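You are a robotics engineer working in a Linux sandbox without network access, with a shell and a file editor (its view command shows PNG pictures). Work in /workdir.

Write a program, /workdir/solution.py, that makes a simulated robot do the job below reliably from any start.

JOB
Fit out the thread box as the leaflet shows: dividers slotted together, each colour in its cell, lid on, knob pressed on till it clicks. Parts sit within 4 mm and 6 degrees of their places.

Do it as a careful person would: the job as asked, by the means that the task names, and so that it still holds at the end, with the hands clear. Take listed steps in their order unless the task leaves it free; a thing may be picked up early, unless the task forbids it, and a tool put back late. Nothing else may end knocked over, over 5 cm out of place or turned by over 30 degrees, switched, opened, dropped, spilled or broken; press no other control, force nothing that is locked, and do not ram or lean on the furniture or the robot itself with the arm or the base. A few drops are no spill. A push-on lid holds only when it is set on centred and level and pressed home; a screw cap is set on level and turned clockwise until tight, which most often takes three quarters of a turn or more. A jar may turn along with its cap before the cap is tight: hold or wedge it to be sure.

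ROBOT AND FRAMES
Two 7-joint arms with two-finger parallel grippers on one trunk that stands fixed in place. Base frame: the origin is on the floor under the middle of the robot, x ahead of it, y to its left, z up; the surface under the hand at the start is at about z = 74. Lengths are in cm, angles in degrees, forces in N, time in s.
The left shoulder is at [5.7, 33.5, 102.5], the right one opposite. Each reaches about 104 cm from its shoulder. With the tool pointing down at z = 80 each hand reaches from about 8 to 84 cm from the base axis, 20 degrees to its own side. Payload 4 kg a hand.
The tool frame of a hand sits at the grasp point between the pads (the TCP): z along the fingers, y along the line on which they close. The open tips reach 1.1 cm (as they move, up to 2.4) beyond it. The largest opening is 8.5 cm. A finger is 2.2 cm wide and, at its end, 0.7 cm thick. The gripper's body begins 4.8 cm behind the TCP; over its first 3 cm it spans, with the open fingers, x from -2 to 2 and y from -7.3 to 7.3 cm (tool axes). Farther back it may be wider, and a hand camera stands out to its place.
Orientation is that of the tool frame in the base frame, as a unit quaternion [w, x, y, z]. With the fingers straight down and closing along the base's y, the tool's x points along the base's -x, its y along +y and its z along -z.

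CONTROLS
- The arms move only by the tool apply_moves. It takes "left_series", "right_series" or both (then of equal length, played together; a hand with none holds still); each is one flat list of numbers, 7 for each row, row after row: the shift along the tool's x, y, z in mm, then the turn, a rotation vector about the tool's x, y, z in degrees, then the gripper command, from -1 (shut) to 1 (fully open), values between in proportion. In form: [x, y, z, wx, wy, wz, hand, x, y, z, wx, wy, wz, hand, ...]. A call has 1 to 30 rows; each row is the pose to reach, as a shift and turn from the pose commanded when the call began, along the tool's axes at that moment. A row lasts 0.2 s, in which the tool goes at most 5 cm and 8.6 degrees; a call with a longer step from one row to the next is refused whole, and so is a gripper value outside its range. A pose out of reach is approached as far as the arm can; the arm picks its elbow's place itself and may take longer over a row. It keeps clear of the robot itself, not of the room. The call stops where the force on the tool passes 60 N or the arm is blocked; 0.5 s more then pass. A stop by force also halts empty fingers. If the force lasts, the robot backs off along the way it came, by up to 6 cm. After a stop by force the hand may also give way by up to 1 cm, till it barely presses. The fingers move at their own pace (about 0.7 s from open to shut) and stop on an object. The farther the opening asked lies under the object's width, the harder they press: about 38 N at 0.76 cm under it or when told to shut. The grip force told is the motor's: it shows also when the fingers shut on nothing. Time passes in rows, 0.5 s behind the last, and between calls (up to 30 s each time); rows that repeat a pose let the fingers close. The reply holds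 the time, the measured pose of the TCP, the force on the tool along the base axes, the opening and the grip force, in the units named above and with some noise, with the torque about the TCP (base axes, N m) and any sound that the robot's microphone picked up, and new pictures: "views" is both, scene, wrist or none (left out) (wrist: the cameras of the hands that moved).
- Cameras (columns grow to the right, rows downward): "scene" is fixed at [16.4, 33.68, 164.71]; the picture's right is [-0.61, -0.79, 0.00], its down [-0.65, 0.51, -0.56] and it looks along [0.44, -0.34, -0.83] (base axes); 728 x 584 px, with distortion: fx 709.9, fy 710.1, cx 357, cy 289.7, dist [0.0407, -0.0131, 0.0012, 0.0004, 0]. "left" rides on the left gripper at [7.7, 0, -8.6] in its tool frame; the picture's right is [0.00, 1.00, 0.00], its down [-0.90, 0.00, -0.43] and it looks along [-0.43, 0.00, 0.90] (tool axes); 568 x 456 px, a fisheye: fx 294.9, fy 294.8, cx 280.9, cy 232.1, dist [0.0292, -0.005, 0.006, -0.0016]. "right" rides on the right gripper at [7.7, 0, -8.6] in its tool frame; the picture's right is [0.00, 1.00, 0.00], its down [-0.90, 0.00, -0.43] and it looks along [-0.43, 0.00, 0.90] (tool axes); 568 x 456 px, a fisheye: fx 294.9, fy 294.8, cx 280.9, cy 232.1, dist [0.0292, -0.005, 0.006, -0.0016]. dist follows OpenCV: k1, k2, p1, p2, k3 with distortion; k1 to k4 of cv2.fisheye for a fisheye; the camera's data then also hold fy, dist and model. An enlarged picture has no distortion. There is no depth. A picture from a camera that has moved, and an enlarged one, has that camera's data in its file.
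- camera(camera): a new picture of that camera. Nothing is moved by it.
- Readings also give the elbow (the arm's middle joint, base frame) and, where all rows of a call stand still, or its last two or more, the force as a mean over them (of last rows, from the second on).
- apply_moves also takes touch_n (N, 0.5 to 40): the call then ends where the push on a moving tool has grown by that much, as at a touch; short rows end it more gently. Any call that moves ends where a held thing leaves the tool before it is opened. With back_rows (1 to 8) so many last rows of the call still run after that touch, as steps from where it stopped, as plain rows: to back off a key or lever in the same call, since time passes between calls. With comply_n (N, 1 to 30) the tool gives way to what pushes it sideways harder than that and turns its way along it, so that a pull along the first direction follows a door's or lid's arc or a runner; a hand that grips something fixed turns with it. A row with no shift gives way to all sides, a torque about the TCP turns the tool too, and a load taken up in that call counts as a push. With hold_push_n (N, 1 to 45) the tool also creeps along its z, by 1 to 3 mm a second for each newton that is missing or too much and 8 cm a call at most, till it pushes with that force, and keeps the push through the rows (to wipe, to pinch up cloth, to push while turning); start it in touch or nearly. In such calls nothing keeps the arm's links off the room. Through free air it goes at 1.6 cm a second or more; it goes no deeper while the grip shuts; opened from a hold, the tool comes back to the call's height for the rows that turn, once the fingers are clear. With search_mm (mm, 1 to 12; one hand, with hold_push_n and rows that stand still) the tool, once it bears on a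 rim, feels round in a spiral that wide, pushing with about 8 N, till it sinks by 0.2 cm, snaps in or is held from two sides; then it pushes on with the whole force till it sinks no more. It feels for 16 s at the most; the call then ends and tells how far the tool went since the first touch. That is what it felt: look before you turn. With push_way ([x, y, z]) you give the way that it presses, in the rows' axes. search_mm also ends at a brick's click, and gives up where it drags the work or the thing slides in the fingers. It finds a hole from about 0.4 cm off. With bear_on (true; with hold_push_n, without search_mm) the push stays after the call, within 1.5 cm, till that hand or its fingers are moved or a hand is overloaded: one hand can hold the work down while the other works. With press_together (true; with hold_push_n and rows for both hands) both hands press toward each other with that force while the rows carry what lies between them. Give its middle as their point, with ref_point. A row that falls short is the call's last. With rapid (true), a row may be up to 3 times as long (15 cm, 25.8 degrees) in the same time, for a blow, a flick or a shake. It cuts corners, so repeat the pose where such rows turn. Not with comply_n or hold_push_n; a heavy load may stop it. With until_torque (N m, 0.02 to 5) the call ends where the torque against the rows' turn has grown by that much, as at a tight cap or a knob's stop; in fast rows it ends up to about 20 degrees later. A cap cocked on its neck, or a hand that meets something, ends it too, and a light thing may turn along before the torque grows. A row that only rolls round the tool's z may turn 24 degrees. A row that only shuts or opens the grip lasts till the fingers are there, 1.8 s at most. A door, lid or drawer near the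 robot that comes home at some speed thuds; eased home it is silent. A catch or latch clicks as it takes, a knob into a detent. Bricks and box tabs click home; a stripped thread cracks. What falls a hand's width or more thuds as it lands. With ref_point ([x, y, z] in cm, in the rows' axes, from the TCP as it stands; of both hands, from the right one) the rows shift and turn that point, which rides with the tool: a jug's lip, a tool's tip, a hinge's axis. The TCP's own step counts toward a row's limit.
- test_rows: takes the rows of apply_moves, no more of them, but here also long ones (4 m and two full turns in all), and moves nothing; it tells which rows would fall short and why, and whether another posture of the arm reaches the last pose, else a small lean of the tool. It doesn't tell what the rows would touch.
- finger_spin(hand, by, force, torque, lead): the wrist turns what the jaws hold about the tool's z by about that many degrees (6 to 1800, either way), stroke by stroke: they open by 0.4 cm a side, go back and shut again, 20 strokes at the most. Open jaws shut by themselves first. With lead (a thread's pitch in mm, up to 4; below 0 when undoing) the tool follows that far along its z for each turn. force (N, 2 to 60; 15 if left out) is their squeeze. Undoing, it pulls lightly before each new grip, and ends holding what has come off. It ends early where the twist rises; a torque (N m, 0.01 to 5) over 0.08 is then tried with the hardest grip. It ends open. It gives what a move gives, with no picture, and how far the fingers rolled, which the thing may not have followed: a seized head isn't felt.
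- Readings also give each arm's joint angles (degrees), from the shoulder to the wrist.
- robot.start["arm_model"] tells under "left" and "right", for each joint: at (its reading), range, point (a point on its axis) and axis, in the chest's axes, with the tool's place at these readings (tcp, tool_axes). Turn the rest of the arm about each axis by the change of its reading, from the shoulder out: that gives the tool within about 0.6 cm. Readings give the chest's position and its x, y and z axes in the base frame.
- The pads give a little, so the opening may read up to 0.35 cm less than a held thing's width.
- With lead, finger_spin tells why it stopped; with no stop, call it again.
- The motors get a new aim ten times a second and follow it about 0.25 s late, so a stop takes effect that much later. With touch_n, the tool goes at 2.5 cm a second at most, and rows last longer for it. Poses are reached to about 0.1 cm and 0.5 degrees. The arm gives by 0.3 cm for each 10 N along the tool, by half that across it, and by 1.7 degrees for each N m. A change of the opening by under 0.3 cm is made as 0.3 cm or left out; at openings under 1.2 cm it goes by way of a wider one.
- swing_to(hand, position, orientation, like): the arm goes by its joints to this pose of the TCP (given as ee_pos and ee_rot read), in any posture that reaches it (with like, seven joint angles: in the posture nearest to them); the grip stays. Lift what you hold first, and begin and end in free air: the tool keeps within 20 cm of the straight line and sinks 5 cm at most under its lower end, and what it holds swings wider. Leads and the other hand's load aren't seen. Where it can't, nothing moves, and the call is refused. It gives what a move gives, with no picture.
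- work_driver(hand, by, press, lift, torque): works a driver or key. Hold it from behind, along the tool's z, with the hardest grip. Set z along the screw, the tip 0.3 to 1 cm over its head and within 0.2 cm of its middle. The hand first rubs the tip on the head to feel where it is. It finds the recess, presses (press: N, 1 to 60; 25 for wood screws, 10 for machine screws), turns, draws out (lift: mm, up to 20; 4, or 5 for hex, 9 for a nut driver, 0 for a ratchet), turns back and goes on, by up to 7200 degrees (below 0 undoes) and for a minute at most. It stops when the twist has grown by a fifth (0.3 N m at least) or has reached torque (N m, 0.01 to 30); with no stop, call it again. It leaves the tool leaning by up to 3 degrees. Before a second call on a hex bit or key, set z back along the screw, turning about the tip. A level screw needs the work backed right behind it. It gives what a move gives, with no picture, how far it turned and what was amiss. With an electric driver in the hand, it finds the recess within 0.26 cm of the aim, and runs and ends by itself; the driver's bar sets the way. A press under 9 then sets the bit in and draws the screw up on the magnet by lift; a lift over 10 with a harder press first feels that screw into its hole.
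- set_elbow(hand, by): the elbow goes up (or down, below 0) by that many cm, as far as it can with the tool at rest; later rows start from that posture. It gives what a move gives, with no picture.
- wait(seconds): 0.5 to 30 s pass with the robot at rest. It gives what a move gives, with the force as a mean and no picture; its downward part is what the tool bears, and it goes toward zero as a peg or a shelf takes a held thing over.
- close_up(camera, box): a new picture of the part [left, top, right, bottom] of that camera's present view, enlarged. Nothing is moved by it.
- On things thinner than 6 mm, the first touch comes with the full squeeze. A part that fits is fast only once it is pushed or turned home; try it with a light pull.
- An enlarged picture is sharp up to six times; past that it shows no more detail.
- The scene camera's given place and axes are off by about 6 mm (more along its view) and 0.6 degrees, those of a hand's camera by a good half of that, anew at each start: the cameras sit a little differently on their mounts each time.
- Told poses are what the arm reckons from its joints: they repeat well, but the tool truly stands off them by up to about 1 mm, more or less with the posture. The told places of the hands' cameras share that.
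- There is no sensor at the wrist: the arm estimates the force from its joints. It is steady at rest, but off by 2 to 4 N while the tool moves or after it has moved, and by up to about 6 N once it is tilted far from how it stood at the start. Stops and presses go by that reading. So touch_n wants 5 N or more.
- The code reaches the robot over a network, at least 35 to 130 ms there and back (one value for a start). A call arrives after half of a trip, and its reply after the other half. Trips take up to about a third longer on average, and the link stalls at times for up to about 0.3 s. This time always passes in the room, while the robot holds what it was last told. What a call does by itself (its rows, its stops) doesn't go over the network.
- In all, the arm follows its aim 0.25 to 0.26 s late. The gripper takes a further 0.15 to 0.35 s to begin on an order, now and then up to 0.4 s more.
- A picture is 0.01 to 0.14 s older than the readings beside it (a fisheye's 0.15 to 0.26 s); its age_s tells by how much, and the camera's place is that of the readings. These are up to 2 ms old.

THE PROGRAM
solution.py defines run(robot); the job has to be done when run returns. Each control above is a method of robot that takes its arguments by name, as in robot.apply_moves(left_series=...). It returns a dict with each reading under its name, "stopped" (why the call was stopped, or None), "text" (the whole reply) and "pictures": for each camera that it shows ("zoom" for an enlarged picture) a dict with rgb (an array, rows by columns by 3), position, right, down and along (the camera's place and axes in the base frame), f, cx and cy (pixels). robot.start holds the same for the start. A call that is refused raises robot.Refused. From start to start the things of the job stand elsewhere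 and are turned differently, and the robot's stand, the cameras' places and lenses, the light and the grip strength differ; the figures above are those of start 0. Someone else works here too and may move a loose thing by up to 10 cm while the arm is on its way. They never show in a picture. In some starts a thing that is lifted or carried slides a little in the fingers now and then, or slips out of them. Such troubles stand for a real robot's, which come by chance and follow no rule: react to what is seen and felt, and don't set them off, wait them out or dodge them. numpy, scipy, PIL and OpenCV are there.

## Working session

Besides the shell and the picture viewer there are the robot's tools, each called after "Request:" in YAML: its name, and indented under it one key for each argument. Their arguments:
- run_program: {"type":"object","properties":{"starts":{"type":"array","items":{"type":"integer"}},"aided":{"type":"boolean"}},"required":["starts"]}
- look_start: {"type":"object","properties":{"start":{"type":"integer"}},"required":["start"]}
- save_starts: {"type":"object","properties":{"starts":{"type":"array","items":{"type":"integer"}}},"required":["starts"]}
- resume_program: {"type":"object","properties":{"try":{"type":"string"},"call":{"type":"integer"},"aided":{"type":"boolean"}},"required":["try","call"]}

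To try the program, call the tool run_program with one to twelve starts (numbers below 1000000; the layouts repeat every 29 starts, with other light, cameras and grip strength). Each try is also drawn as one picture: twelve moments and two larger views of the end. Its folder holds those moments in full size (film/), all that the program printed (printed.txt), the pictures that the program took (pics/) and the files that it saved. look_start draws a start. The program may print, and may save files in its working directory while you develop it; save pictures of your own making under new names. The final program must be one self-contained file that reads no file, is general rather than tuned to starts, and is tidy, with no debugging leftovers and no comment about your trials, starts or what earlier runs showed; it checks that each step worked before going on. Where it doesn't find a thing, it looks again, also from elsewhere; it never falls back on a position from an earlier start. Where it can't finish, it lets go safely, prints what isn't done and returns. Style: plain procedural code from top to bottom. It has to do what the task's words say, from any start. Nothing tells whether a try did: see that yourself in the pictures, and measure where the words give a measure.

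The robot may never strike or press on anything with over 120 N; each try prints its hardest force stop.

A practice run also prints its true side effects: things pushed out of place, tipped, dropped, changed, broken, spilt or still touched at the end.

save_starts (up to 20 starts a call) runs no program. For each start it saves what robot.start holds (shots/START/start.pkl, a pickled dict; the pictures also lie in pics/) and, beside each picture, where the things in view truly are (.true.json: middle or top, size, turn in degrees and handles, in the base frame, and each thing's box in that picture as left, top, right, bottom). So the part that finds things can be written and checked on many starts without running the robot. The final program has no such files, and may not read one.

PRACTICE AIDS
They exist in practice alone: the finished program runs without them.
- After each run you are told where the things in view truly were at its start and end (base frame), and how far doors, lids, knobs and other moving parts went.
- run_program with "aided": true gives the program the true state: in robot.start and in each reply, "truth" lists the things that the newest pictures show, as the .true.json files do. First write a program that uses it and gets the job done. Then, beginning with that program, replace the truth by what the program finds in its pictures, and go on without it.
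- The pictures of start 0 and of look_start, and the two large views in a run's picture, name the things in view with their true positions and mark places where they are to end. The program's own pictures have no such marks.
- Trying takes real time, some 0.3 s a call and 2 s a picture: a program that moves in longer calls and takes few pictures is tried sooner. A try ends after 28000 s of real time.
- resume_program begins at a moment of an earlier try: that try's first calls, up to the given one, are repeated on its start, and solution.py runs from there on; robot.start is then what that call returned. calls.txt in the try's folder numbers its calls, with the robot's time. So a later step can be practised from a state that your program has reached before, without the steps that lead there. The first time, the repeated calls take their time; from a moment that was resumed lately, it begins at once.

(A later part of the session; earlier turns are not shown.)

View /workdir/view/m.png

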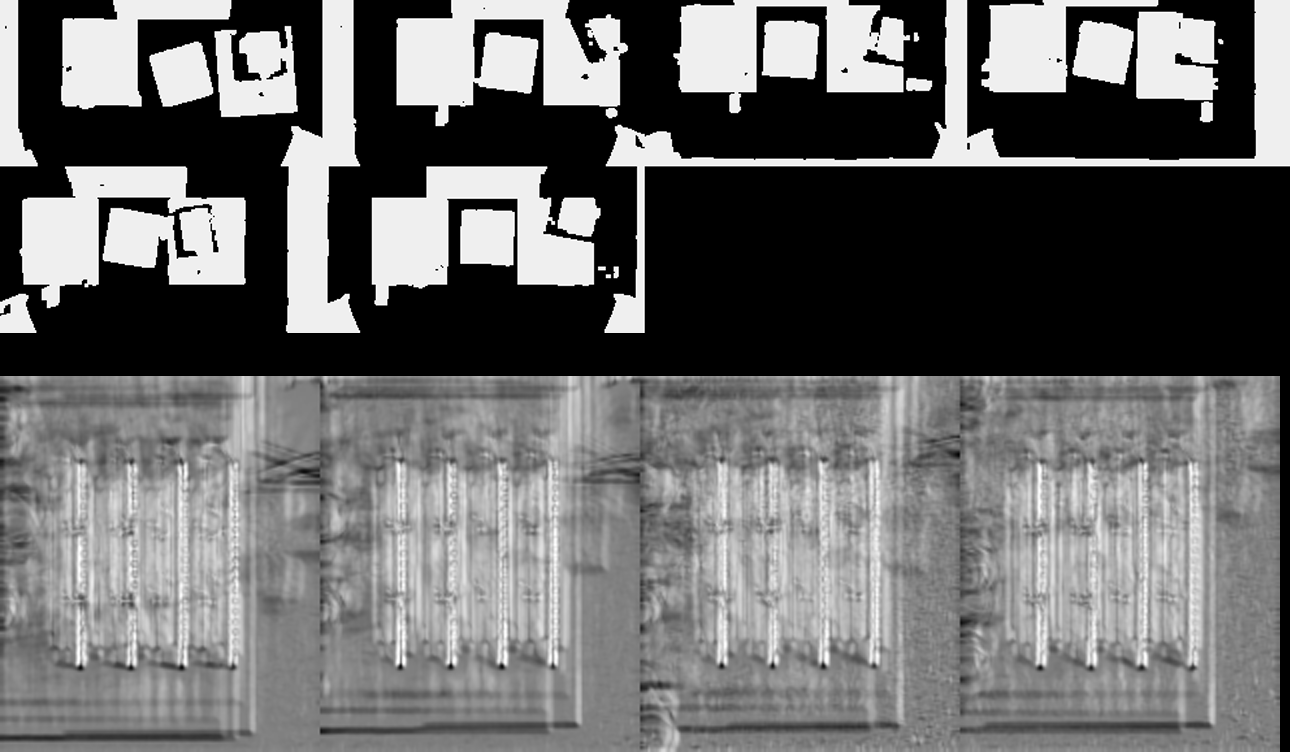

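```bash
cd /workdir; wc -l src/*.py; cat src/a_base.py src/b_motion.py src/c_shapes.py
```

```text
   85 src/a_base.py
  101 src/b_motion.py
  165 src/c_shapes.py
  193 src/d_vision.py
   16 src/dev_log.py
  221 src/e_find.py
   46 src/t_geom.py
   42 src/t_mech.py
   28 src/t_mech2.py
   23 src/t_mech3.py
   17 src/t_survey.py
  937 total
"""Fit out the thread box: dividers, nine reels, lid and knob, in the leaflet's order.

Lengths are in cm and angles in degrees; poses are 4 x 4 matrices in the base frame.
Things are found by fitting the edges of their known shapes to hand-camera pictures.
"""
import itertools

import cv2
import numpy as np
from scipy.optimize import linear_sum_assignment
from scipy.spatial.transform import Rotation

X, Y, Z = np.eye(3)
SIDE = {"left": 1, "right": -1}
TABLE, BOARD = 74.0, 0.6                       # height of the table, thickness of the parts boards
UPPER_ARM, FOREARM, WRIST = 42.1, 31.4, 30.95

state = {}                                     # robot, newest readings, camera mounts, known things


# ---------------------------------------------------------------- geometry

def turn(vector):
    return Rotation.from_rotvec(np.asarray(vector, float), degrees=True).as_matrix()


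def turn_vector(R):
    return Rotation.from_matrix(R).as_rotvec(degrees=True)


def frame(p=(0, 0, 0), R=np.eye(3)):
    T = np.eye(4)
    T[:3, :3], T[:3, 3] = R, p
    return T


def inverse(T):
    return frame(-T[:3, :3].T @ T[:3, 3], T[:3, :3].T)


def carry(T, points):
    return np.asarray(points, float) @ T[:3, :3].T + T[:3, 3]


def nudged(T, step):
    """T shifted and turned along its own axes by the six numbers of step."""
    return T @ frame(step[:3], turn(step[3:]))


def shifted(T, by):
    return frame(T[:3, 3] + by, T[:3, :3])


def unit(v):
    return v / (np.linalg.norm(v, axis=-1, keepdims=True) + 1e-12)


def wrap(angle, period=360.0):
    return (angle + period / 2) % period - period / 2


def heading(v):
    return np.degrees(np.arctan2(v[1], v[0]))


def angle_between(a, b):
    return np.degrees(np.arccos(np.clip(np.sum(unit(a) * unit(b), -1), -1, 1)))


def angle_about(a, b, axis):
    return np.degrees(np.arctan2(np.sum(np.cross(a, b) * axis, -1), np.sum(a * b, -1)))


def grid(*ranges):
    return np.array(list(itertools.product(*ranges)), float)


def aim(yaw, pitch=0.0, roll=0.0):
    """Fingers down with the camera toward yaw; a positive pitch swings them toward the camera's side."""
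    return turn(Z * yaw) @ np.diag([1.0, -1, -1]) @ turn(X * roll) @ turn(Y * pitch)



LENS = frame((7.7, 0, -8.6), np.array([[0, 1, 0], [-0.9028, 0, -0.43], [-0.43, 0, 0.9028]]).T)   # camera in the tool frame
MOUNT_PLAY = np.array([0.3, 0.3, 0.4, 0.4, 0.4, 0.4])

# ---------------------------------------------------------------- arms

def call(name, **arguments):
    reply = getattr(state["robot"], name)(**arguments)
    state["reply"] = {**state["reply"], **reply}
    return reply


def tool(hand):
    w, x, y, z = state["reply"][hand + "_ee_rot"]
    return frame(state["reply"][hand + "_ee_pos"], Rotation.from_quat([x, y, z, w]).as_matrix())


def gap(hand):
    return state["reply"][hand + "_finger_gap"]


def posture(hand, T):
    """Joint angles with the elbow high that give the tool pose T, and their strain (inf: out of reach)."""
    side, shoulder = SIDE[hand], state["shoulder"][hand]
    span = T[:3, 3] - WRIST * T[:3, 2] - shoulder
    reach = np.linalg.norm(span)
    if not 30 < reach < UPPER_ARM + FOREARM - 1.2:
        return None, np.inf
    along = span / reach
    up = unit(Z - along[2] * along)
    swivel = np.arange(-30.0, 41, 5)
    foot = (UPPER_ARM ** 2 - FOREARM ** 2 + reach ** 2) / (2 * reach)
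    out = np.outer(np.cos(np.radians(swivel)), up) + np.outer(np.sin(np.radians(swivel)), side * np.cross(up, along))
    elbow = foot * along + np.sqrt(UPPER_ARM ** 2 - foot ** 2) * out
    upper, fore = unit(elbow), unit(span - elbow)
    axis2, axis4 = unit(np.cross(Z, upper)), unit(np.cross(upper, fore))
    axis6 = unit(np.cross(fore, T[:3, 2]))
    axis6 *= np.where(np.sum(axis6 * axis4, 1) < 0, -1, 1)[:, None]
    q = np.stack([-side * np.degrees(np.arctan2(upper[:, 1], upper[:, 0])), angle_between(upper, Z),
                  side * angle_about(axis2, axis4, upper), angle_between(upper, fore),
                  side * angle_about(axis4, axis6, fore), angle_about(fore, T[:3, 2], axis6),
                  side * angle_about(axis6, -T[:3, 1], T[:3, 2])], 1)
    strain = ((swivel - 5) / 50) ** 2 + (np.maximum(abs(q) - [90, 90, 90, 120, 70, 95, 120], 0) ** 2).sum(1) / 900
    strain += (np.maximum(45 - q[:, 3], 0) / 20) ** 2 + (np.maximum(20 - abs(q[:, 5]), 0) / 25) ** 2
    strain[(abs(q) > [165, 120, 165, 140, 165, 112, 163]).any(1)] = np.inf
    return q[strain.argmin()], strain.min()


def lean_and_yaw(hand, T):
    """The tool's lean off the vertical and its yaw, counted without a jump over the wrist's whole range."""
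    lean = unit(np.cross(-Z, T[:3, 2])) * angle_between(-Z, T[:3, 2])
    outward = heading(T[:3, 3] - WRIST * T[:3, 2] - state["shoulder"][hand])
    return lean, outward + wrap(heading(turn(-lean) @ T[:3, 0]) - outward)


def send(hand, poses, **options):
    start = inverse(tool(hand))
    command = float(np.clip(state["opening"][hand] / 4.25 - 1, -1, 1))
    rows = []
    for T in poses:
        step = start @ T
        rows += [*(10 * step[:3, 3]), *turn_vector(step[:3, :3]), command]
    return call("apply_moves", **{hand + "_series": [float(v) for v in rows]}, **options)["stopped"]


def move(hand, goal, step=4.0, rest=0, **options):
    """Go straight to the pose goal, easing in and out. Returns why the move was stopped, or None."""
    for _ in range(6):
        start = tool(hand)
        (lean, yaw), (end_lean, end_yaw) = lean_and_yaw(hand, start), lean_and_yaw(hand, goal)
        way, tip, twist = goal[:3, 3] - start[:3, 3], end_lean - lean, end_yaw - yaw
        count = int(1.25 * max(np.linalg.norm(way) / step, (abs(twist) + np.linalg.norm(tip)) / 7.5)) + 1
        shares = np.arange(1, count + 1) / count
        shares -= 0.04 * np.sin(2 * np.pi * shares)
        poses = [frame(start[:3, 3] + s * way, turn(lean + s * tip) @ aim(yaw + s * twist)) for s in shares]
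        if count <= 26:
            return send(hand, poses + [goal] * rest, **options)
        stopped = send(hand, poses[:min(22, count // 2)], **{**options, "views": "none"})
        if stopped:
            return stopped
    return "the arm does not get there"


def swing(hand, goal):
    """Carry the empty hand through free air by its joints, into a well-behaved posture."""
    x, y, z, w = Rotation.from_matrix(goal[:3, :3]).as_quat()
    call("swing_to", hand=hand, position=goal[:3, 3].tolist(), orientation=[float(v) for v in (w, x, y, z)],
         like=posture(hand, goal)[0].tolist())


def set_opening(hand, opening):
    state["opening"][hand] = opening
    here = tool(hand)
    return send(hand, [here] * 4)


def start_state(robot):
    model = robot.start["arm_model"]
    chest = np.array(robot.start["chest position"])
    state.clear()
    state.update(robot=robot, reply=robot.start, things={}, held={"left": None, "right": None},
                 opening={hand: 8.5 for hand in SIDE}, mount={hand: np.eye(4) for hand in SIDE},
                 shoulder={hand: chest + model[hand]["point"][1] for hand in SIDE})



# ---------------------------------------------------------------- shapes
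# A solid is (pose, half sizes, is_drum); an edge sample is a point followed by the edge's direction.

def block(middle, half):
    return frame(middle), np.array(half, float), False


def drum(radius, low, high):
    return frame((0, 0, (low + high) / 2)), np.array([radius, radius, (high - low) / 2]), True


def link(a, b, half_width, half_thickness):
    a, b = np.array(a, float), np.array(b, float)
    along = unit(b - a)
    axes = np.stack([X, np.cross(along, X), along], 1)
    return frame((a + b) / 2, axes), np.array([half_width, half_thickness, np.linalg.norm(b - a) / 2 + 0.6]), False


def placed(solids, T):
    return [(T @ pose, half, is_drum) for pose, half, is_drum in solids]


def all_round(solid):
    return [copy for quarter in range(4) for copy in placed([solid], frame(R=turn(Z * 90 * quarter)))]


def line(a, b, spacing=0.4):
    a, b = np.array(a, float), np.array(b, float)
    count = max(1, round(np.linalg.norm(b - a) / spacing))
    shares = (np.arange(count)[:, None] + 0.5) / count
    return np.hstack([a + shares * (b - a), np.tile(unit(b - a), (count, 1))])


def path(corners, spacing=0.4):
    return np.vstack([line(a, b, spacing) for a, b in zip(corners, corners[1:])])


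def oblong(x, y, z, spacing=0.6):
    return path([(x, y, z), (-x, y, z), (-x, -y, z), (x, -y, z), (x, y, z)], spacing)


def circle(radius, z, count=32):
    a = np.linspace(0, 2 * np.pi, count, endpoint=False)
    return np.stack([radius * np.cos(a), radius * np.sin(a), z + 0 * a, -np.sin(a), np.cos(a), 0 * a], 1)


def mirrored(edges, *axes):
    for axis in axes:
        edges = np.vstack([edges, edges * np.tile(1 - 2 * axis, 2)])
    return edges


def guide_edges():
    ribs = [path([(7.9, 2.7 + s * 0.65, 5.45), (7.3, 2.7 + s * 0.65, 5.45), (7.3, 2.7 + s * 0.65, 2.2)], 0.3) for s in (1, -1)]
    slots = [line((7.3, 2.7 + s * 0.24, 4.8), (7.3, 2.7 + s * 0.24, 2.2), 0.3) for s in (1, -1)]
    return mirrored(np.vstack(ribs + slots), X, Y)


def slot_edges():
    corners = [(2.15, 1.8), (2.46, 1.3), (2.46, 0), (2.94, 0), (2.94, 1.3), (3.25, 1.8)]
    return mirrored(path([(x, 0.2, z) for x, z in corners], 0.25), X, Y)


def divider_edges():
    rim = np.vstack([line((0, 0.2, 1.8), (2.1, 0.2, 1.8), 0.5), line((3.3, 0.2, 1.8), (7.5, 0.2, 1.8), 0.5),
                     line((0, 0.2, -1.8), (2.1, 0.2, -1.8), 0.5), line((3.3, 0.2, -1.8), (7.5, 0.2, -1.8), 0.5),
                     line((7.8, 0.2, -1.5), (7.8, 0.2, 1.5), 0.25)])
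    ends = mirrored(line((7.75, -0.2, 1.6), (7.75, 0.2, 1.6), 0.1), X, Z)
    return np.vstack([mirrored(rim, X, Y), ends, slot_edges()])


# The box and the lid have their origin under the middle, the other things in it.
# "barrels" are round sides, whose outline depends on where they are seen from.
SHAPES = {
    "box": dict(
        solids=[block((0, 0, 1), (9.5, 9.5, 1))] + all_round(block((8.12, 0, 3.6), (0.22, 8.34, 1.6)))
        + all_round(block((8, 0, 5.4), (0.1, 8.1, 0.2))),
        edges=np.vstack([oblong(7.9, 7.9, 5.6), oblong(8.34, 8.34, 5.2), oblong(7.9, 7.9, 2.03), oblong(8.36, 8.36, 2.03),
                         oblong(9.5, 9.5, 2), guide_edges()]),
        barrels=[]),
    "lid": dict(
        solids=all_round(block((8.8, 0, 3.2), (0.2, 9, 3.2))) + all_round(block((8.3, 0, 6.3), (0.7, 9, 0.12)))
        + [drum(0.9, 6.3, 6.5), drum(0.25, 6.5, 7.2)],
        edges=np.vstack([oblong(9, 9, 6.44), oblong(7.6, 7.6, 6.44), oblong(9, 9, 0), circle(0.9, 6.5)]),
        barrels=[]),
    "divider": dict(solids=[block((0, 0, 0), (7.8, 0.2, 1.8))], edges=divider_edges(), barrels=[]),
    "reel": dict(
        solids=[drum(1.6, -2.9, 2.9), drum(1.75, 2.6, 2.85), drum(1.75, -2.85, -2.6)],
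        edges=mirrored(np.vstack([circle(1.42, 2.9, 40), circle(1.73, 2.8, 24), circle(1.67, 2.6, 24)]), Z),
        barrels=[(1.6, -2.4, 2.4)]),
    "knob": dict(
        solids=[drum(1.13, -0.12, 1.03), drum(0.65, -1.1, -0.12)],
        edges=np.vstack([circle(1.14, 1.02), circle(1.16, -0.1), circle(0.65, -1.1, 16)]),
        barrels=[(1.2, 0.0, 0.9), (0.65, -1.05, -0.15)]),
}


def solids_of(things):
    return [solid for thing in things for solid in placed(SHAPES[thing["kind"]]["solids"], thing["pose"])]


def edges_of(thing, eye):
    """Edge samples of a thing in the base frame, for a camera at eye."""
    shape, pose = SHAPES[thing["kind"]], thing["pose"]
    eye = carry(inverse(pose), eye)
    parts = [shape["edges"]]
    for radius, low, high in shape["barrels"]:
        spread = np.arccos(min(radius / np.hypot(eye[0], eye[1]), 1))
        for a in np.arctan2(eye[1], eye[0]) + np.array([spread, -spread]):
            foot = radius * np.array([np.cos(a), np.sin(a), 0])
            parts.append(line(foot + low * Z, foot + high * Z, 0.25))
    edges = np.vstack(parts)
    return np.hstack([carry(pose, edges[:, :3]), edges[:, 3:] @ pose[:3, :3].T])


def tip_reach(opening):
    """How far the fingertips stand beyond the TCP."""
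    return 0.94 * np.sqrt(5.7 ** 2 - (opening / 2 - 0.5) ** 2) - 2.93


def finger_solids(opening):
    tip, half = tip_reach(opening), opening / 2
    solids = [block((0, 0, -6), (2, 3, 1.3))]
    for s in (1, -1):
        solids += [block((0, s * (half + 0.35), tip - 1.88), (1.1, 0.35, 1.88)),
                   block((0, s * (half + 1.05), tip - 2.6), (0.73, 0.35, 1.95)),
                   link((0, s * 1.3, -8), (0, s * (half + 0.8), tip - 4.8), 2.0, 0.7),
                   link((0, s * (half + 1), tip - 4.9), (0, s * (half + 2.7), tip - 5.1), 0.75, 0.6),
                   link((0, s * (half + 2.7), tip - 5.1), (0, s * (6.1 + 0.08 * opening), -6.6 - 0.28 * opening), 0.75, 0.65)]
    return solids


def hand_solids(opening):
    return finger_solids(opening) + [drum(4.1, -16, -7), drum(4.3, -34, -16), block((-4.4, 0, -10.4), (1.3, 2, 2.2)),
                                     block((8.2, 0, -10.4), (1.9, 1.5, 1.3)), block((5.7, 0, -15), (2.4, 4.8, 2.8))]


def in_solids(solids, points):
    """The points in each solid's own frame, with the solids' half sizes and which of them are drums."""
    poses, halves, drums = (np.array(column) for column in zip(*solids))
    return (points - poses[:, None, :3, 3]) @ poses[:, :3, :3], halves[:, None], drums


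def distance_to(solids, points):
    """Signed distance from each point to the nearest solid."""
    out, halves, drums = in_solids(solids, points)
    out = abs(out)
    out[drums, :, 0], out[drums, :, 1] = np.hypot(out[drums, :, 0], out[drums, :, 1]), -9
    out -= halves
    return (np.linalg.norm(np.maximum(out, 0), axis=-1) + np.minimum(out.max(-1), 0)).min(0)


def hidden(solids, eye, points, margin):
    """Which points the solids, grown by margin, hide from the eye."""
    start, halves, drums = in_solids(solids, points)
    way, halves = in_solids(solids, eye[None])[0] - start, halves + margin
    with np.errstate(all="ignore"):
        near, far = -halves / abs(way) - start / way, halves / abs(way) - start / way
        a, d = start[drums, :, :2], way[drums, :, :2]
        dd, ad = (d * d).sum(-1), (a * d).sum(-1)
        root = np.sqrt(ad ** 2 - dd * ((a * a).sum(-1) - halves[drums, :, 0] ** 2))
        near[drums, :, :2], far[drums, :, :2] = ((-ad - root) / dd)[..., None], ((root - ad) / dd)[..., None]
        return (np.maximum(near.max(-1), 0) < np.minimum(far.min(-1), 1)).any(0)
```

```bash
cd /workdir; cat src/d_vision.py src/e_find.py
```

```text
# ---------------------------------------------------------------- pictures

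def edge_field(rgb):
    """Per pixel, a complex number: twice the direction across the edge there, and how clear that is (0 to 1)."""
    logs = np.log(cv2.GaussianBlur(rgb, (0, 0), 0.8) + 15)
    slope = ((cv2.Sobel(logs, -1, 1, 0) + 1j * cv2.Sobel(logs, -1, 0, 1)) ** 2).sum(-1) / 64
    return slope / (abs(slope) + cv2.GaussianBlur(abs(slope), (0, 0), 2.5) + 0.035 ** 2)


def picture_from(data, hand):
    """A hand camera's picture, with the hand's pose and opening when it was taken."""
    rgb = data["rgb"].astype(np.float32)
    told = frame(carry(tool(hand), LENS[:3, 3]), np.stack([data["right"], data["down"], data["along"]], 1))
    return dict(hand=hand, told=told, fingers=placed(finger_solids(gap(hand)), tool(hand)), rgb=rgb, field=edge_field(rgb),
                focal=np.array([data["f"], data["fy"]]), middle=np.array([data["cx"], data["cy"]]), bend=data["dist"])


def camera_pose(picture):
    return picture["told"] @ state["mount"][picture["hand"]]


def eye_of(picture):
    return camera_pose(picture)[:3, 3]


def project(picture, points):
    points = carry(inverse(camera_pose(picture)), points)
    off = np.linalg.norm(points[..., :2], axis=-1, keepdims=True) + 1e-9
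    angle = np.minimum(np.arctan2(off, points[..., 2:]), 1.3)
    bent = angle * np.polyval([*picture["bend"][::-1], 1], angle ** 2)
    return points[..., :2] * bent / off * picture["focal"] + picture["middle"]


def sample(image, pixels):
    spots = pixels.astype(np.float32).reshape(len(pixels), -1, 2)
    values = cv2.remap(image, spots, None, cv2.INTER_LINEAR, borderMode=cv2.BORDER_REPLICATE)
    return values.reshape(pixels.shape[:-1] + image.shape[2:])


def seen(picture, points, solids=()):
    """Which points the picture shows, given the fingers in front of it and these solids."""
    pixels, (height, width) = project(picture, points), picture["field"].shape
    shown = (pixels > 4).all(1) & (pixels < [width - 5, height - 5]).all(1)
    shown &= np.linalg.norm((pixels - picture["middle"]) / picture["focal"], axis=1) < 1.05
    for blockers, margin in ((picture["fingers"], 0.2), (solids, -0.04)):
        if len(blockers) and shown.any():
            shown[shown] = ~hidden(blockers, eye_of(picture), points[shown], margin)
    return shown


def seen_edges(picture, thing, others):
    edges = edges_of(thing, eye_of(picture))
    near = [other for other in others if other is not thing and np.linalg.norm(place(other) - place(thing)) < 22]
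    return edges[seen(picture, edges[:, :3], solids_of([thing] + near))]


def across(picture, edges):
    """Pixel places of edge samples, and the unit normals of the edges there."""
    pixels = project(picture, edges[..., :3])
    along = unit(project(picture, edges[..., :3] + 0.02 * edges[..., 3:]) - pixels)
    return pixels, np.stack([-along[..., 1], along[..., 0]], -1)


def agreement(picture, pixels, normals):
    """How clearly the picture shows edges with these normals at these pixels (-1 to 1)."""
    height, width = picture["field"].shape
    column, row = np.moveaxis(np.clip(np.rint(pixels), 0, [width - 1, height - 1]).astype(int), -1, 0)
    return (picture["field"][row, column] * (normals[..., 0] - 1j * normals[..., 1]) ** 2).real


def best_shift(picture, pixels, normals, reach):
    """The shift of all these edge samples together, by up to reach pixels, that suits the picture best."""
    steps = np.arange(-round(reach), round(reach) + 1)
    shifts = grid(steps, steps)
    merit = agreement(picture, pixels + shifts[:, None], normals).mean(1)
    return shifts[np.argmax(merit * (1 - 0.15 * (shifts ** 2).sum(1) / (reach + 1) ** 2))]


def nearest_edges(picture, pixels, normals, reach):
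    """For each sample: the offset along its normal to the likeliest edge, and how clear that edge is (0 to 1)."""
    offsets = np.arange(-reach - 1.5, reach + 1.6, 0.5)
    spots = pixels[:, None] + offsets[:, None] * normals[:, None]
    along = np.stack([normals[:, 1], -normals[:, 0]], -1)[:, None]
    colours = sum(sample(picture["rgb"], spots + k * along) for k in (-1.5, -0.5, 0.5, 1.5)) / 4
    slope = np.linalg.norm(colours[:, 3:] + colours[:, 2:-1] - colours[:, 1:-2] - colours[:, :-3], axis=-1) / 2
    offsets = offsets[:-3] + 0.75
    contrast = slope / (colours.mean((1, 2))[:, None] + 40)
    peak = (slope[:, 1:-1] >= slope[:, :-2]) & (slope[:, 1:-1] > slope[:, 2:])
    merit = peak * np.sqrt(contrast[:, 1:-1]) * np.exp(-(offsets[1:-1] / reach) ** 2)
    rows, best = np.arange(len(pixels)), merit.argmax(1) + 1
    before, at, after = slope[rows, best - 1], slope[rows, best], slope[rows, best + 1]
    fine = np.clip(0.25 * (after - before) / (2 * at - before - after + 1e-6), -0.25, 0.25)
    clear = contrast[rows, best] ** 2
    return offsets[best] + fine, peak.any(1) * clear / (clear + 0.06 ** 2)


# ---------------------------------------------------------------- fitting things to pictures
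# A thing is a dict: its kind, its pose, and how far that pose may be off ("play": three shifts and
# three turns, along the base's axes or along the thing's "axes").

def place(thing):
    return thing["pose"][:3, 3]


def edge_equations(picture, thing, others, search):
    """Edge points of a thing, how each moves across its edge per cm (pixels), its offset (pixels) and its weight."""
    edges = seen_edges(picture, thing, others)
    if len(edges) < 12:
        return None
    points, (pixels, normals) = edges[:, :3], across(picture, edges)
    scale = picture["focal"][0] / np.linalg.norm(points.mean(0) - eye_of(picture))
    shift = best_shift(picture, pixels, normals, search * scale) if search else np.zeros(2)
    offsets, weights = nearest_edges(picture, pixels + shift, normals, round(np.clip(0.14 * scale, 2, 4)))
    weights *= 0.2 + np.clip(agreement(picture, pixels + shift + offsets[:, None] * normals, normals), 0, 1)
    slopes = np.stack([((project(picture, points + 0.01 * axis) - pixels) * normals).sum(1) / 0.01 for axis in (X, Y, Z)], 1)
    return points, slopes, offsets + normals @ shift, weights


def levers(points, slopes, origin, axes):
    return np.hstack([slopes @ axes, np.radians(np.cross(points - origin, slopes)) @ axes])


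def fit(things, pictures, others=(), searches=(0.5, 0, 0), mounts=False):
    """Adjust the things' poses, and with mounts also how the cameras sit, till edges and pictures agree."""
    first = [thing["pose"] for thing in things] + [state["mount"][hand] for hand in SIDE]
    play = np.concatenate([thing["play"] for thing in things] + [MOUNT_PLAY * (1 if mounts else 1e-4)] * 2)
    total = np.zeros((len(first), 6))
    for search in searches:
        rows, offsets, weights = [], [], []
        for picture, (i, thing) in itertools.product(pictures, enumerate(things)):
            found = edge_equations(picture, thing, [*things, *others], search)
            if found:
                camera, row = camera_pose(picture), np.zeros((len(found[0]), len(first), 6))
                row[:, i] = levers(*found[:2], place(thing), thing.get("axes", np.eye(3)))
                row[:, len(things) + list(SIDE).index(picture["hand"])] = -levers(*found[:2], camera[:3, 3], camera[:3, :3])
                rows.append(row.reshape(len(row), -1) * play)
                offsets.append(found[2])
                weights.append(found[3])
        if not rows:
            return
        rows, offsets, weights = np.vstack(rows), np.concatenate(offsets), np.concatenate(weights)
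        step = np.zeros(len(play))
        for width in (8, 3, 1.5, 1) if search else (1.5, 1, 0.7):
            weighed = rows.T * (0.5 * weights / (1 + ((offsets - rows @ step) / width) ** 2))
            step = np.linalg.solve(weighed @ rows + np.eye(len(play)), weighed @ offsets - total.ravel() / play)
        total += (step * play).reshape(-1, 6)
        for thing, pose, change in zip(things, first, total):
            axes = thing.get("axes", np.eye(3))
            thing["pose"] = frame(pose[:3, 3] + axes @ change[:3], turn(axes @ change[3:]) @ pose[:3, :3])
        if mounts:
            state["mount"] = {hand: nudged(pose, change) for hand, pose, change in zip(SIDE, first[-2:], total[-2:])}


def evidence(thing, pictures, others=()):
    """How well the pictures show the thing's edges where they should be: about 0 for nothing, 0.5 for a clear sight."""
    marks = [agreement(picture, *across(picture, seen_edges(picture, thing, others))) for picture in pictures]
    marks = np.concatenate(marks)
    return marks.sum() / (len(marks) + 20)


def plane_field(pictures, low, high, z, step):
    """The edges that the pictures agree on in a level plane, as in edge_field; rows run along y, columns along x."""
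    xs, ys = (np.arange(a + 1.5 * step, b, 4 * step) for a, b in zip(low, high))
    points = grid(ys, xs, [z])[:, [1, 0, 2]]
    total, count = 0, 0.6
    for picture in pictures:
        steep = np.clip(unit(eye_of(picture) - points)[:, 2] - 0.5, 0, 0.4) / 0.4
        layers = np.column_stack([project(picture, points), steep * seen(picture, points)])
        layers = cv2.resize(layers.reshape(len(ys), len(xs), 3).astype(np.float32), None, fx=4, fy=4)
        total = total + layers[..., 2] * edge_field(sample(picture["rgb"], layers[..., :2]))
        count = count + layers[..., 2]
    return total / count


def scan(pictures, low, high, z, outline, yaws, step=0.15, blur=1.0):
    """Where a flat outline shows in a level plane: a list of (x, y, yaw), the best first."""
    field = plane_field(pictures, low, high, z, step)
    layers = [cv2.GaussianBlur(part.astype(np.float32), (0, 0), blur) for part in (field.real, field.imag)]
    half = int(np.linalg.norm(outline[:, :2], axis=1).max() / step) + 2
    merits = []
    for yaw in yaws:
        R = turn(Z * yaw)
        (column, row, _), along = np.rint(R @ outline[:, :3].T / step).astype(int) + half, R @ outline[:, 3:].T
        kernel = np.zeros((2 * half + 1,) * 2, np.complex64)
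        np.add.at(kernel, (row, column), -(along[0] + 1j * along[1]) ** 2 / len(outline))
        merits.append(sum(cv2.filter2D(layer, -1, np.ascontiguousarray(part), borderType=cv2.BORDER_CONSTANT)
                          for layer, part in zip(layers, (kernel.real, kernel.imag))))
    merit, which = np.max(merits, 0), np.argmax(merits, 0)
    rows, columns = np.nonzero((merit == cv2.dilate(merit, np.ones((round(2 / step),) * 2))) & (merit > 0.07))
    peaks = sorted(zip(-merit[rows, columns], rows, columns))
    return [(low[0] + column * step, low[1] + row * step, yaws[which[row, column]]) for _, row, column in peaks]


# ---------------------------------------------------------------- telling things by their colour
# A tint is (log red/green, log blue/green, log brightness), taken relative to the wood of the box's floor.

THREAD = {"red": (0.89, 0.17, -0.6), "orange": (0.45, -0.51, -0.3), "yellow": (0.05, -0.92, -0.2),
          "green": (-0.88, -0.31, -0.6), "blue": (-0.71, 0.84, -0.5), "purple": (0.32, 1.07, -0.5),
          "pink": (0.35, 0.5, 0.0), "white": (-0.12, 0.21, 0.2), "black": (-0.16, 0.34, -1.1)}
TINT = {"box": (0.2, -0.3), "lid": (-0.4, 0.46), "knob": (0.22, -0.22)}


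def tints(picture, points):
    red, green, blue = np.log(sample(picture["rgb"], project(picture, points)) + 4).T
    return np.stack([red - green, blue - green, (red + green + blue) / 3], 1) - state["wood"][picture["hand"]]


def patch_tint(picture, thing, points, normals, others):
    """The tint of a patch of the thing's surface, as far as it faces the camera; NaN where it doesn't show."""
    points, normals = carry(thing["pose"], points), normals @ thing["pose"][:3, :3].T
    facing = np.sum(unit(eye_of(picture) - points) * normals, 1)
    points = points[(facing > 0.35) & (facing + normals[:, 2] > 0.4 + 0.9 * (normals[:, 2].max() > 0.5))]
    if len(points):
        points = points[seen(picture, points, solids_of([thing] + [other for other in others if other is not thing]))]
    return np.median(tints(picture, points), 0) if len(points) > 2 else np.full(3, np.nan)


def round_patch(ends, sides):
    """Points and normals on a round thing: rings on its ends as (radius, z), and bands round it as (radius, z)."""
    rings = [(circle(radius, z, 16), Z * np.sign(z)) for radius, z in ends] + [(circle(radius, z, 24), None) for radius, z in sides]
    normals = [np.cross(ring[:, 3:], Z) if normal is None else np.tile(normal, (len(ring), 1)) for ring, normal in rings]
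    return np.vstack([ring[:, :3] for ring, _ in rings]), np.vstack(normals)


def tint_of(thing, pictures, others):
    """A thing's tint over all pictures; a reel's brightness is counted against its own wooden rim."""
    if thing["kind"] == "reel":
        patches = [round_patch([(0.8, 2.9), (0.8, -2.9)], [(1.6, z) for z in (-1.5, -0.5, 0.5, 1.5)]),
                   round_patch([(1.58, 2.9), (1.58, -2.9)], [(1.75, 2.73), (1.75, -2.73)])]
    elif thing["kind"] == "knob":
        patches = [round_patch([(0.8, 1.03), (0.95, -0.12), (0.45, -1.1)], [(1.14, 0.3), (1.14, 0.6)])]
    else:
        band = oblong(7.9, 7.9, 4.5) if thing["kind"] == "box" else oblong(8.3, 8.3, 6.45)
        patches = [(band[:, :3], np.cross(Z, band[:, 3:]) if thing["kind"] == "box" else np.tile(Z, (len(band), 1)))]
    found = np.array([[patch_tint(picture, thing, *patch, others) for patch in patches] for picture in pictures])
    found = found[:, 0] - found[:, -1] * [0, 0, 1]
    found = found[np.isfinite(found).all(1)]
    return np.median(found, 0) if len(found) else np.full(3, 9.0)


def tint_misfit(name, tint):
    if name in THREAD:
        return np.linalg.norm((tint - THREAD[name]) * [1, 1, 0.35])
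    return 2 * np.linalg.norm(tint[:2] - TINT[name])


def learn_wood(pictures):
    """Take the box's floor as the reference for each camera's colours."""
    box = state["things"]["box"]
    floor = grid(range(-6, 7, 2), range(-6, 7, 2), [2])
    for hand in SIDE:
        found = np.array([patch_tint(picture, box, floor, np.tile(Z, (len(floor), 1)), []) for picture in pictures if picture["hand"] == hand])
        if np.isfinite(found).any():
            state["wood"][hand] = state["wood"][hand] + np.nanmedian(found, 0)


def label_marks(pictures, box):
    """For each good view of the box's front: how clearly a dark blue plate ends on both sides where the label would."""
    marks = []
    for picture in pictures:
        patches = [grid(side * np.array(xs), [-9.5], [0.7, 1, 1.3]) for side in (1, -1) for xs in ((2.5, 2.8, 3.1), (3.9, 4.2, 4.5))]
        normals = np.tile(-Y, (9, 1))
        found = np.array([patch_tint(picture, box, patch, normals, state["things"].values()) for patch in patches])
        if np.isfinite(found).all():
            marks.append(((found[0::2] - found[1::2]) @ [-1, 1, -0.5]).min())
    return marks


def map_ground(pictures):
    """The height of the ground on a half-centimetre grid: the green table, or else a board."""
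    xs, ys = (np.arange(a, b, 0.5) for a, b in zip(*AREA))
    points, votes = grid(xs, ys, [TABLE + BOARD / 2]), 0
    for picture in pictures:
        shown = seen(picture, points)
        reds = np.concatenate([tints(picture, part)[:, 0] for part in np.array_split(points, 4)])
        votes = votes + shown * np.where(reds < -0.25, 1, -0.7)
    table = cv2.erode((votes > 0).reshape(len(xs), len(ys)).astype(np.uint8), np.ones((3, 3)))
    state["ground"] = TABLE + BOARD * (1.0 - table)


def ground_at(points):
    row, column = np.clip(np.rint((points[:, :2] - AREA[0]) * 2), 0, np.array(state["ground"].shape) - 1).astype(int).T
    return state["ground"][row, column]


# ---------------------------------------------------------------- finding things

STANDING = np.array([0.5, 0.5, 0.02, 0.1, 0.1, 3])       # play of a thing that stands at a known height
LOOSE = np.array([0.8, 0.8, 0.5, 8, 8, 8])               # play of one that may lie anyhow
AREA = (28, -62), (92, 62)
DIVIDERS = ["first lower divider", "second lower divider", "first upper divider", "second upper divider"]
NAMES = ["box", "lid", *THREAD, *DIVIDERS, "knob"]
CLEAR = {"box": 0.24, "lid": 0.3, "reel": 0.24, "divider": 0.22, "knob": 0.18}     # least evidence for a thing


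def kind_of(name):
    return "reel" if name in THREAD else name.split()[-1]


def tipped(yaw, tilt):
    return turn(Z * yaw) @ turn(Y * tilt)


def tilt_of(thing):
    return angle_between(thing["pose"][:3, 2], Z)


def guesses(kind, lying, pictures, low, high, floor):
    """Rough poses in which a thing of this kind may stand, or lie, on a floor of that height within the bounds."""
    def peaks(z, outline, yaws, number, **options):
        found = scan(pictures, low, high, floor + z, outline, yaws, **options)
        solids = solids_of(state["things"].values())
        return [peak for peak in found[:80] if not solids or distance_to(solids, np.array([[*peak[:2], floor + z - 0.3]]))[0] > 0.6][:number]

    if kind in ("box", "lid"):
        z, inner, outer = (5.6, 7.9, 8.3) if kind == "box" else (6.4, 7.6, 9)
        rim = np.vstack([oblong(inner, inner, 0, 0.3), oblong(outer, outer, 0, 0.3)])
        return [frame((x, y, floor), tipped(yaw + quarter, 0)) for x, y, yaw in peaks(z, rim, range(0, 90, 2), 2, step=0.25)
                for quarter in ((0, 90) if kind == "box" else (0,))]
    if kind == "divider" and lying:
        return [frame((x, y, floor + 0.2), turn(Z * (yaw + half)) @ turn(X * 90))
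                for x, y, yaw in peaks(0.4, oblong(7.8, 1.8, 0, 0.15), range(0, 180, 2), 4) for half in (0, 180)]
    if kind == "divider":
        return [frame((x, y, floor + 1.8), tipped(yaw, flip))
                for x, y, yaw in peaks(3.6, oblong(7.8, 0.2, 0, 0.15), np.arange(0, 180, 1.5), 14) for flip in (0, 180)]
    if kind == "reel" and lying:
        return [frame((x, y, floor + z), tipped(yaw, tilt))
                for x, y, yaw in peaks(2, oblong(2.7, 1.7, 0, 0.2), range(0, 180, 10), 8, step=0.2, blur=1.3)
                for z, tilt in ((1.75, 90), (3.2, 45), (3.2, 135))]
    if kind == "reel":
        end = np.vstack([circle(1.42, 0, 48), circle(1.75, 0, 24)])
        return [frame((x, y, floor + 2.9)) for x, y, _ in peaks(5.8, end, [0], 11, step=0.12)]
    attitudes = [(0, 180)] + [(yaw, tilt) for yaw in range(0, 360, 45) for tilt in (60, 90)] if lying else [(0, 0)]
    return [frame((x, y, floor + 1.1), tipped(*attitude))
            for x, y, _ in peaks(1.4, circle(1.22, 0, 40), [0], 3 if lying else 6, step=0.12) for attitude in attitudes]


def rest_on_floor(thing, floors):
    """Put a thing that stands on one of the floors exactly there, and narrow its play."""
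    half = {"reel": 2.9, "divider": 1.8, "knob": 1.1}.get(thing["kind"], 0)
    floor = min(floors, key=lambda height: abs(place(thing)[2] - half - height))
    tilt, axis = tilt_of(thing), thing["pose"][:3, 2]
    if min(tilt, 180 - tilt) < (12 if thing["kind"] == "knob" else 5) and abs(place(thing)[2] - half - floor) < 0.3 and thing["kind"] != "lid":
        flip = 180 * (tilt > 90 and thing["kind"] != "reel")
        thing["pose"] = frame((*place(thing)[:2], floor + half), turn(Z * heading(thing["pose"][:3, 0])) @ turn(X * flip))
        thing["play"] = STANDING


def candidates(kind, lying, pictures, low, high, floors):
    """Things of this kind that the pictures show besides the known ones, the clearest first."""
    known, found = list(state["things"].values()), []
    play = STANDING if kind == "box" else LOOSE if lying else LOOSE * [1, 1, 1, 0.2, 0.2, 0.4]
    for floor in floors:
        for pose in guesses(kind, lying, pictures, low, high, floor):
            thing = dict(kind=kind, pose=pose, play=play)
            fit([thing], pictures, known, searches=(1, 0.5, 0.3, 0, 0) if lying else (0.6, 0.3, 0))
            rest_on_floor(thing, floors)
            fit([thing], pictures, known, searches=(0,))
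            thing["evidence"] = evidence(thing, pictures, known)
            if thing["evidence"] > CLEAR[kind] and place(thing)[2] > TABLE - 0.3:
                found.append(thing)
    return sorted(found, key=lambda thing: -thing["evidence"])


def overlap(thing, others):
    reach = {"reel": 1.5 * Z, "divider": 6 * X, "knob": 0.4 * Z}.get(thing["kind"], 8.1 * X + 4 * Z)
    core = carry(thing["pose"], [reach, 0 * reach, -reach] if thing["kind"] not in ("box", "lid") else [reach])
    return bool(others) and distance_to(solids_of(others), core).min() < (0.1 if thing["kind"] == "divider" else 0.4)


def misfit(name, thing, pictures):
    if thing["kind"] == "divider":
        return 0.0 if (tilt_of(thing) < 90) == ("lower" in name) else 0.3
    if "tint" not in thing:
        thing["tint"] = tint_of(thing, pictures, state["things"].values())
    return tint_misfit(name, thing["tint"])


def search(names, pictures, low, high, floors):
    """Look for the named things that are not known yet, and note those that are found."""
    things = state["things"]
    for kind, lying in itertools.product(dict.fromkeys(map(kind_of, names)), (False, True)):
        wanted = [name for name in names if name not in things and kind_of(name) == kind]
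        if not wanted or (lying and kind in ("box", "lid")):
            continue
        found = []
        for thing in candidates(kind, lying, pictures, low, high, floors[:1] if kind == "box" else floors):
            if not overlap(thing, found + list(things.values())) and min(misfit(name, thing, pictures) for name in wanted) < 0.5:
                found.append(thing)
        costs = np.array([[misfit(name, thing, pictures) - 2 * thing["evidence"] for thing in found] for name in wanted])
        for row, column in zip(*linear_sum_assignment(costs)):
            if misfit(wanted[row], found[column], pictures) < 0.5:
                things[wanted[row]] = found[column]


def take_stock(pictures):
    """From the first survey: how the cameras sit, the colours, the ground, and where everything is."""
    things, floors = state["things"], (TABLE, TABLE + BOARD)
    boxes = [dict(kind="box", pose=pose, play=STANDING) for pose in guesses("box", False, pictures, *AREA, TABLE)[::2]]
    if not boxes:
        return
    fit([min(boxes, key=lambda box: misfit("box", box, pictures) > 0.6)], pictures, searches=(0.9, 0.5, 0.3, 0), mounts=True)
    search(["box"], pictures, *AREA, floors)
    if "box" in things:
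        learn_wood(pictures)
    search(["lid", *THREAD], pictures, *AREA, floors)
    for _ in range(2):
        fit(list(things.values()), pictures, searches=(0.3, 0, 0), mounts=True)
        for thing in things.values():
            rest_on_floor(thing, floors)
    search(NAMES, pictures, *AREA, floors)
    map_ground(pictures)
```

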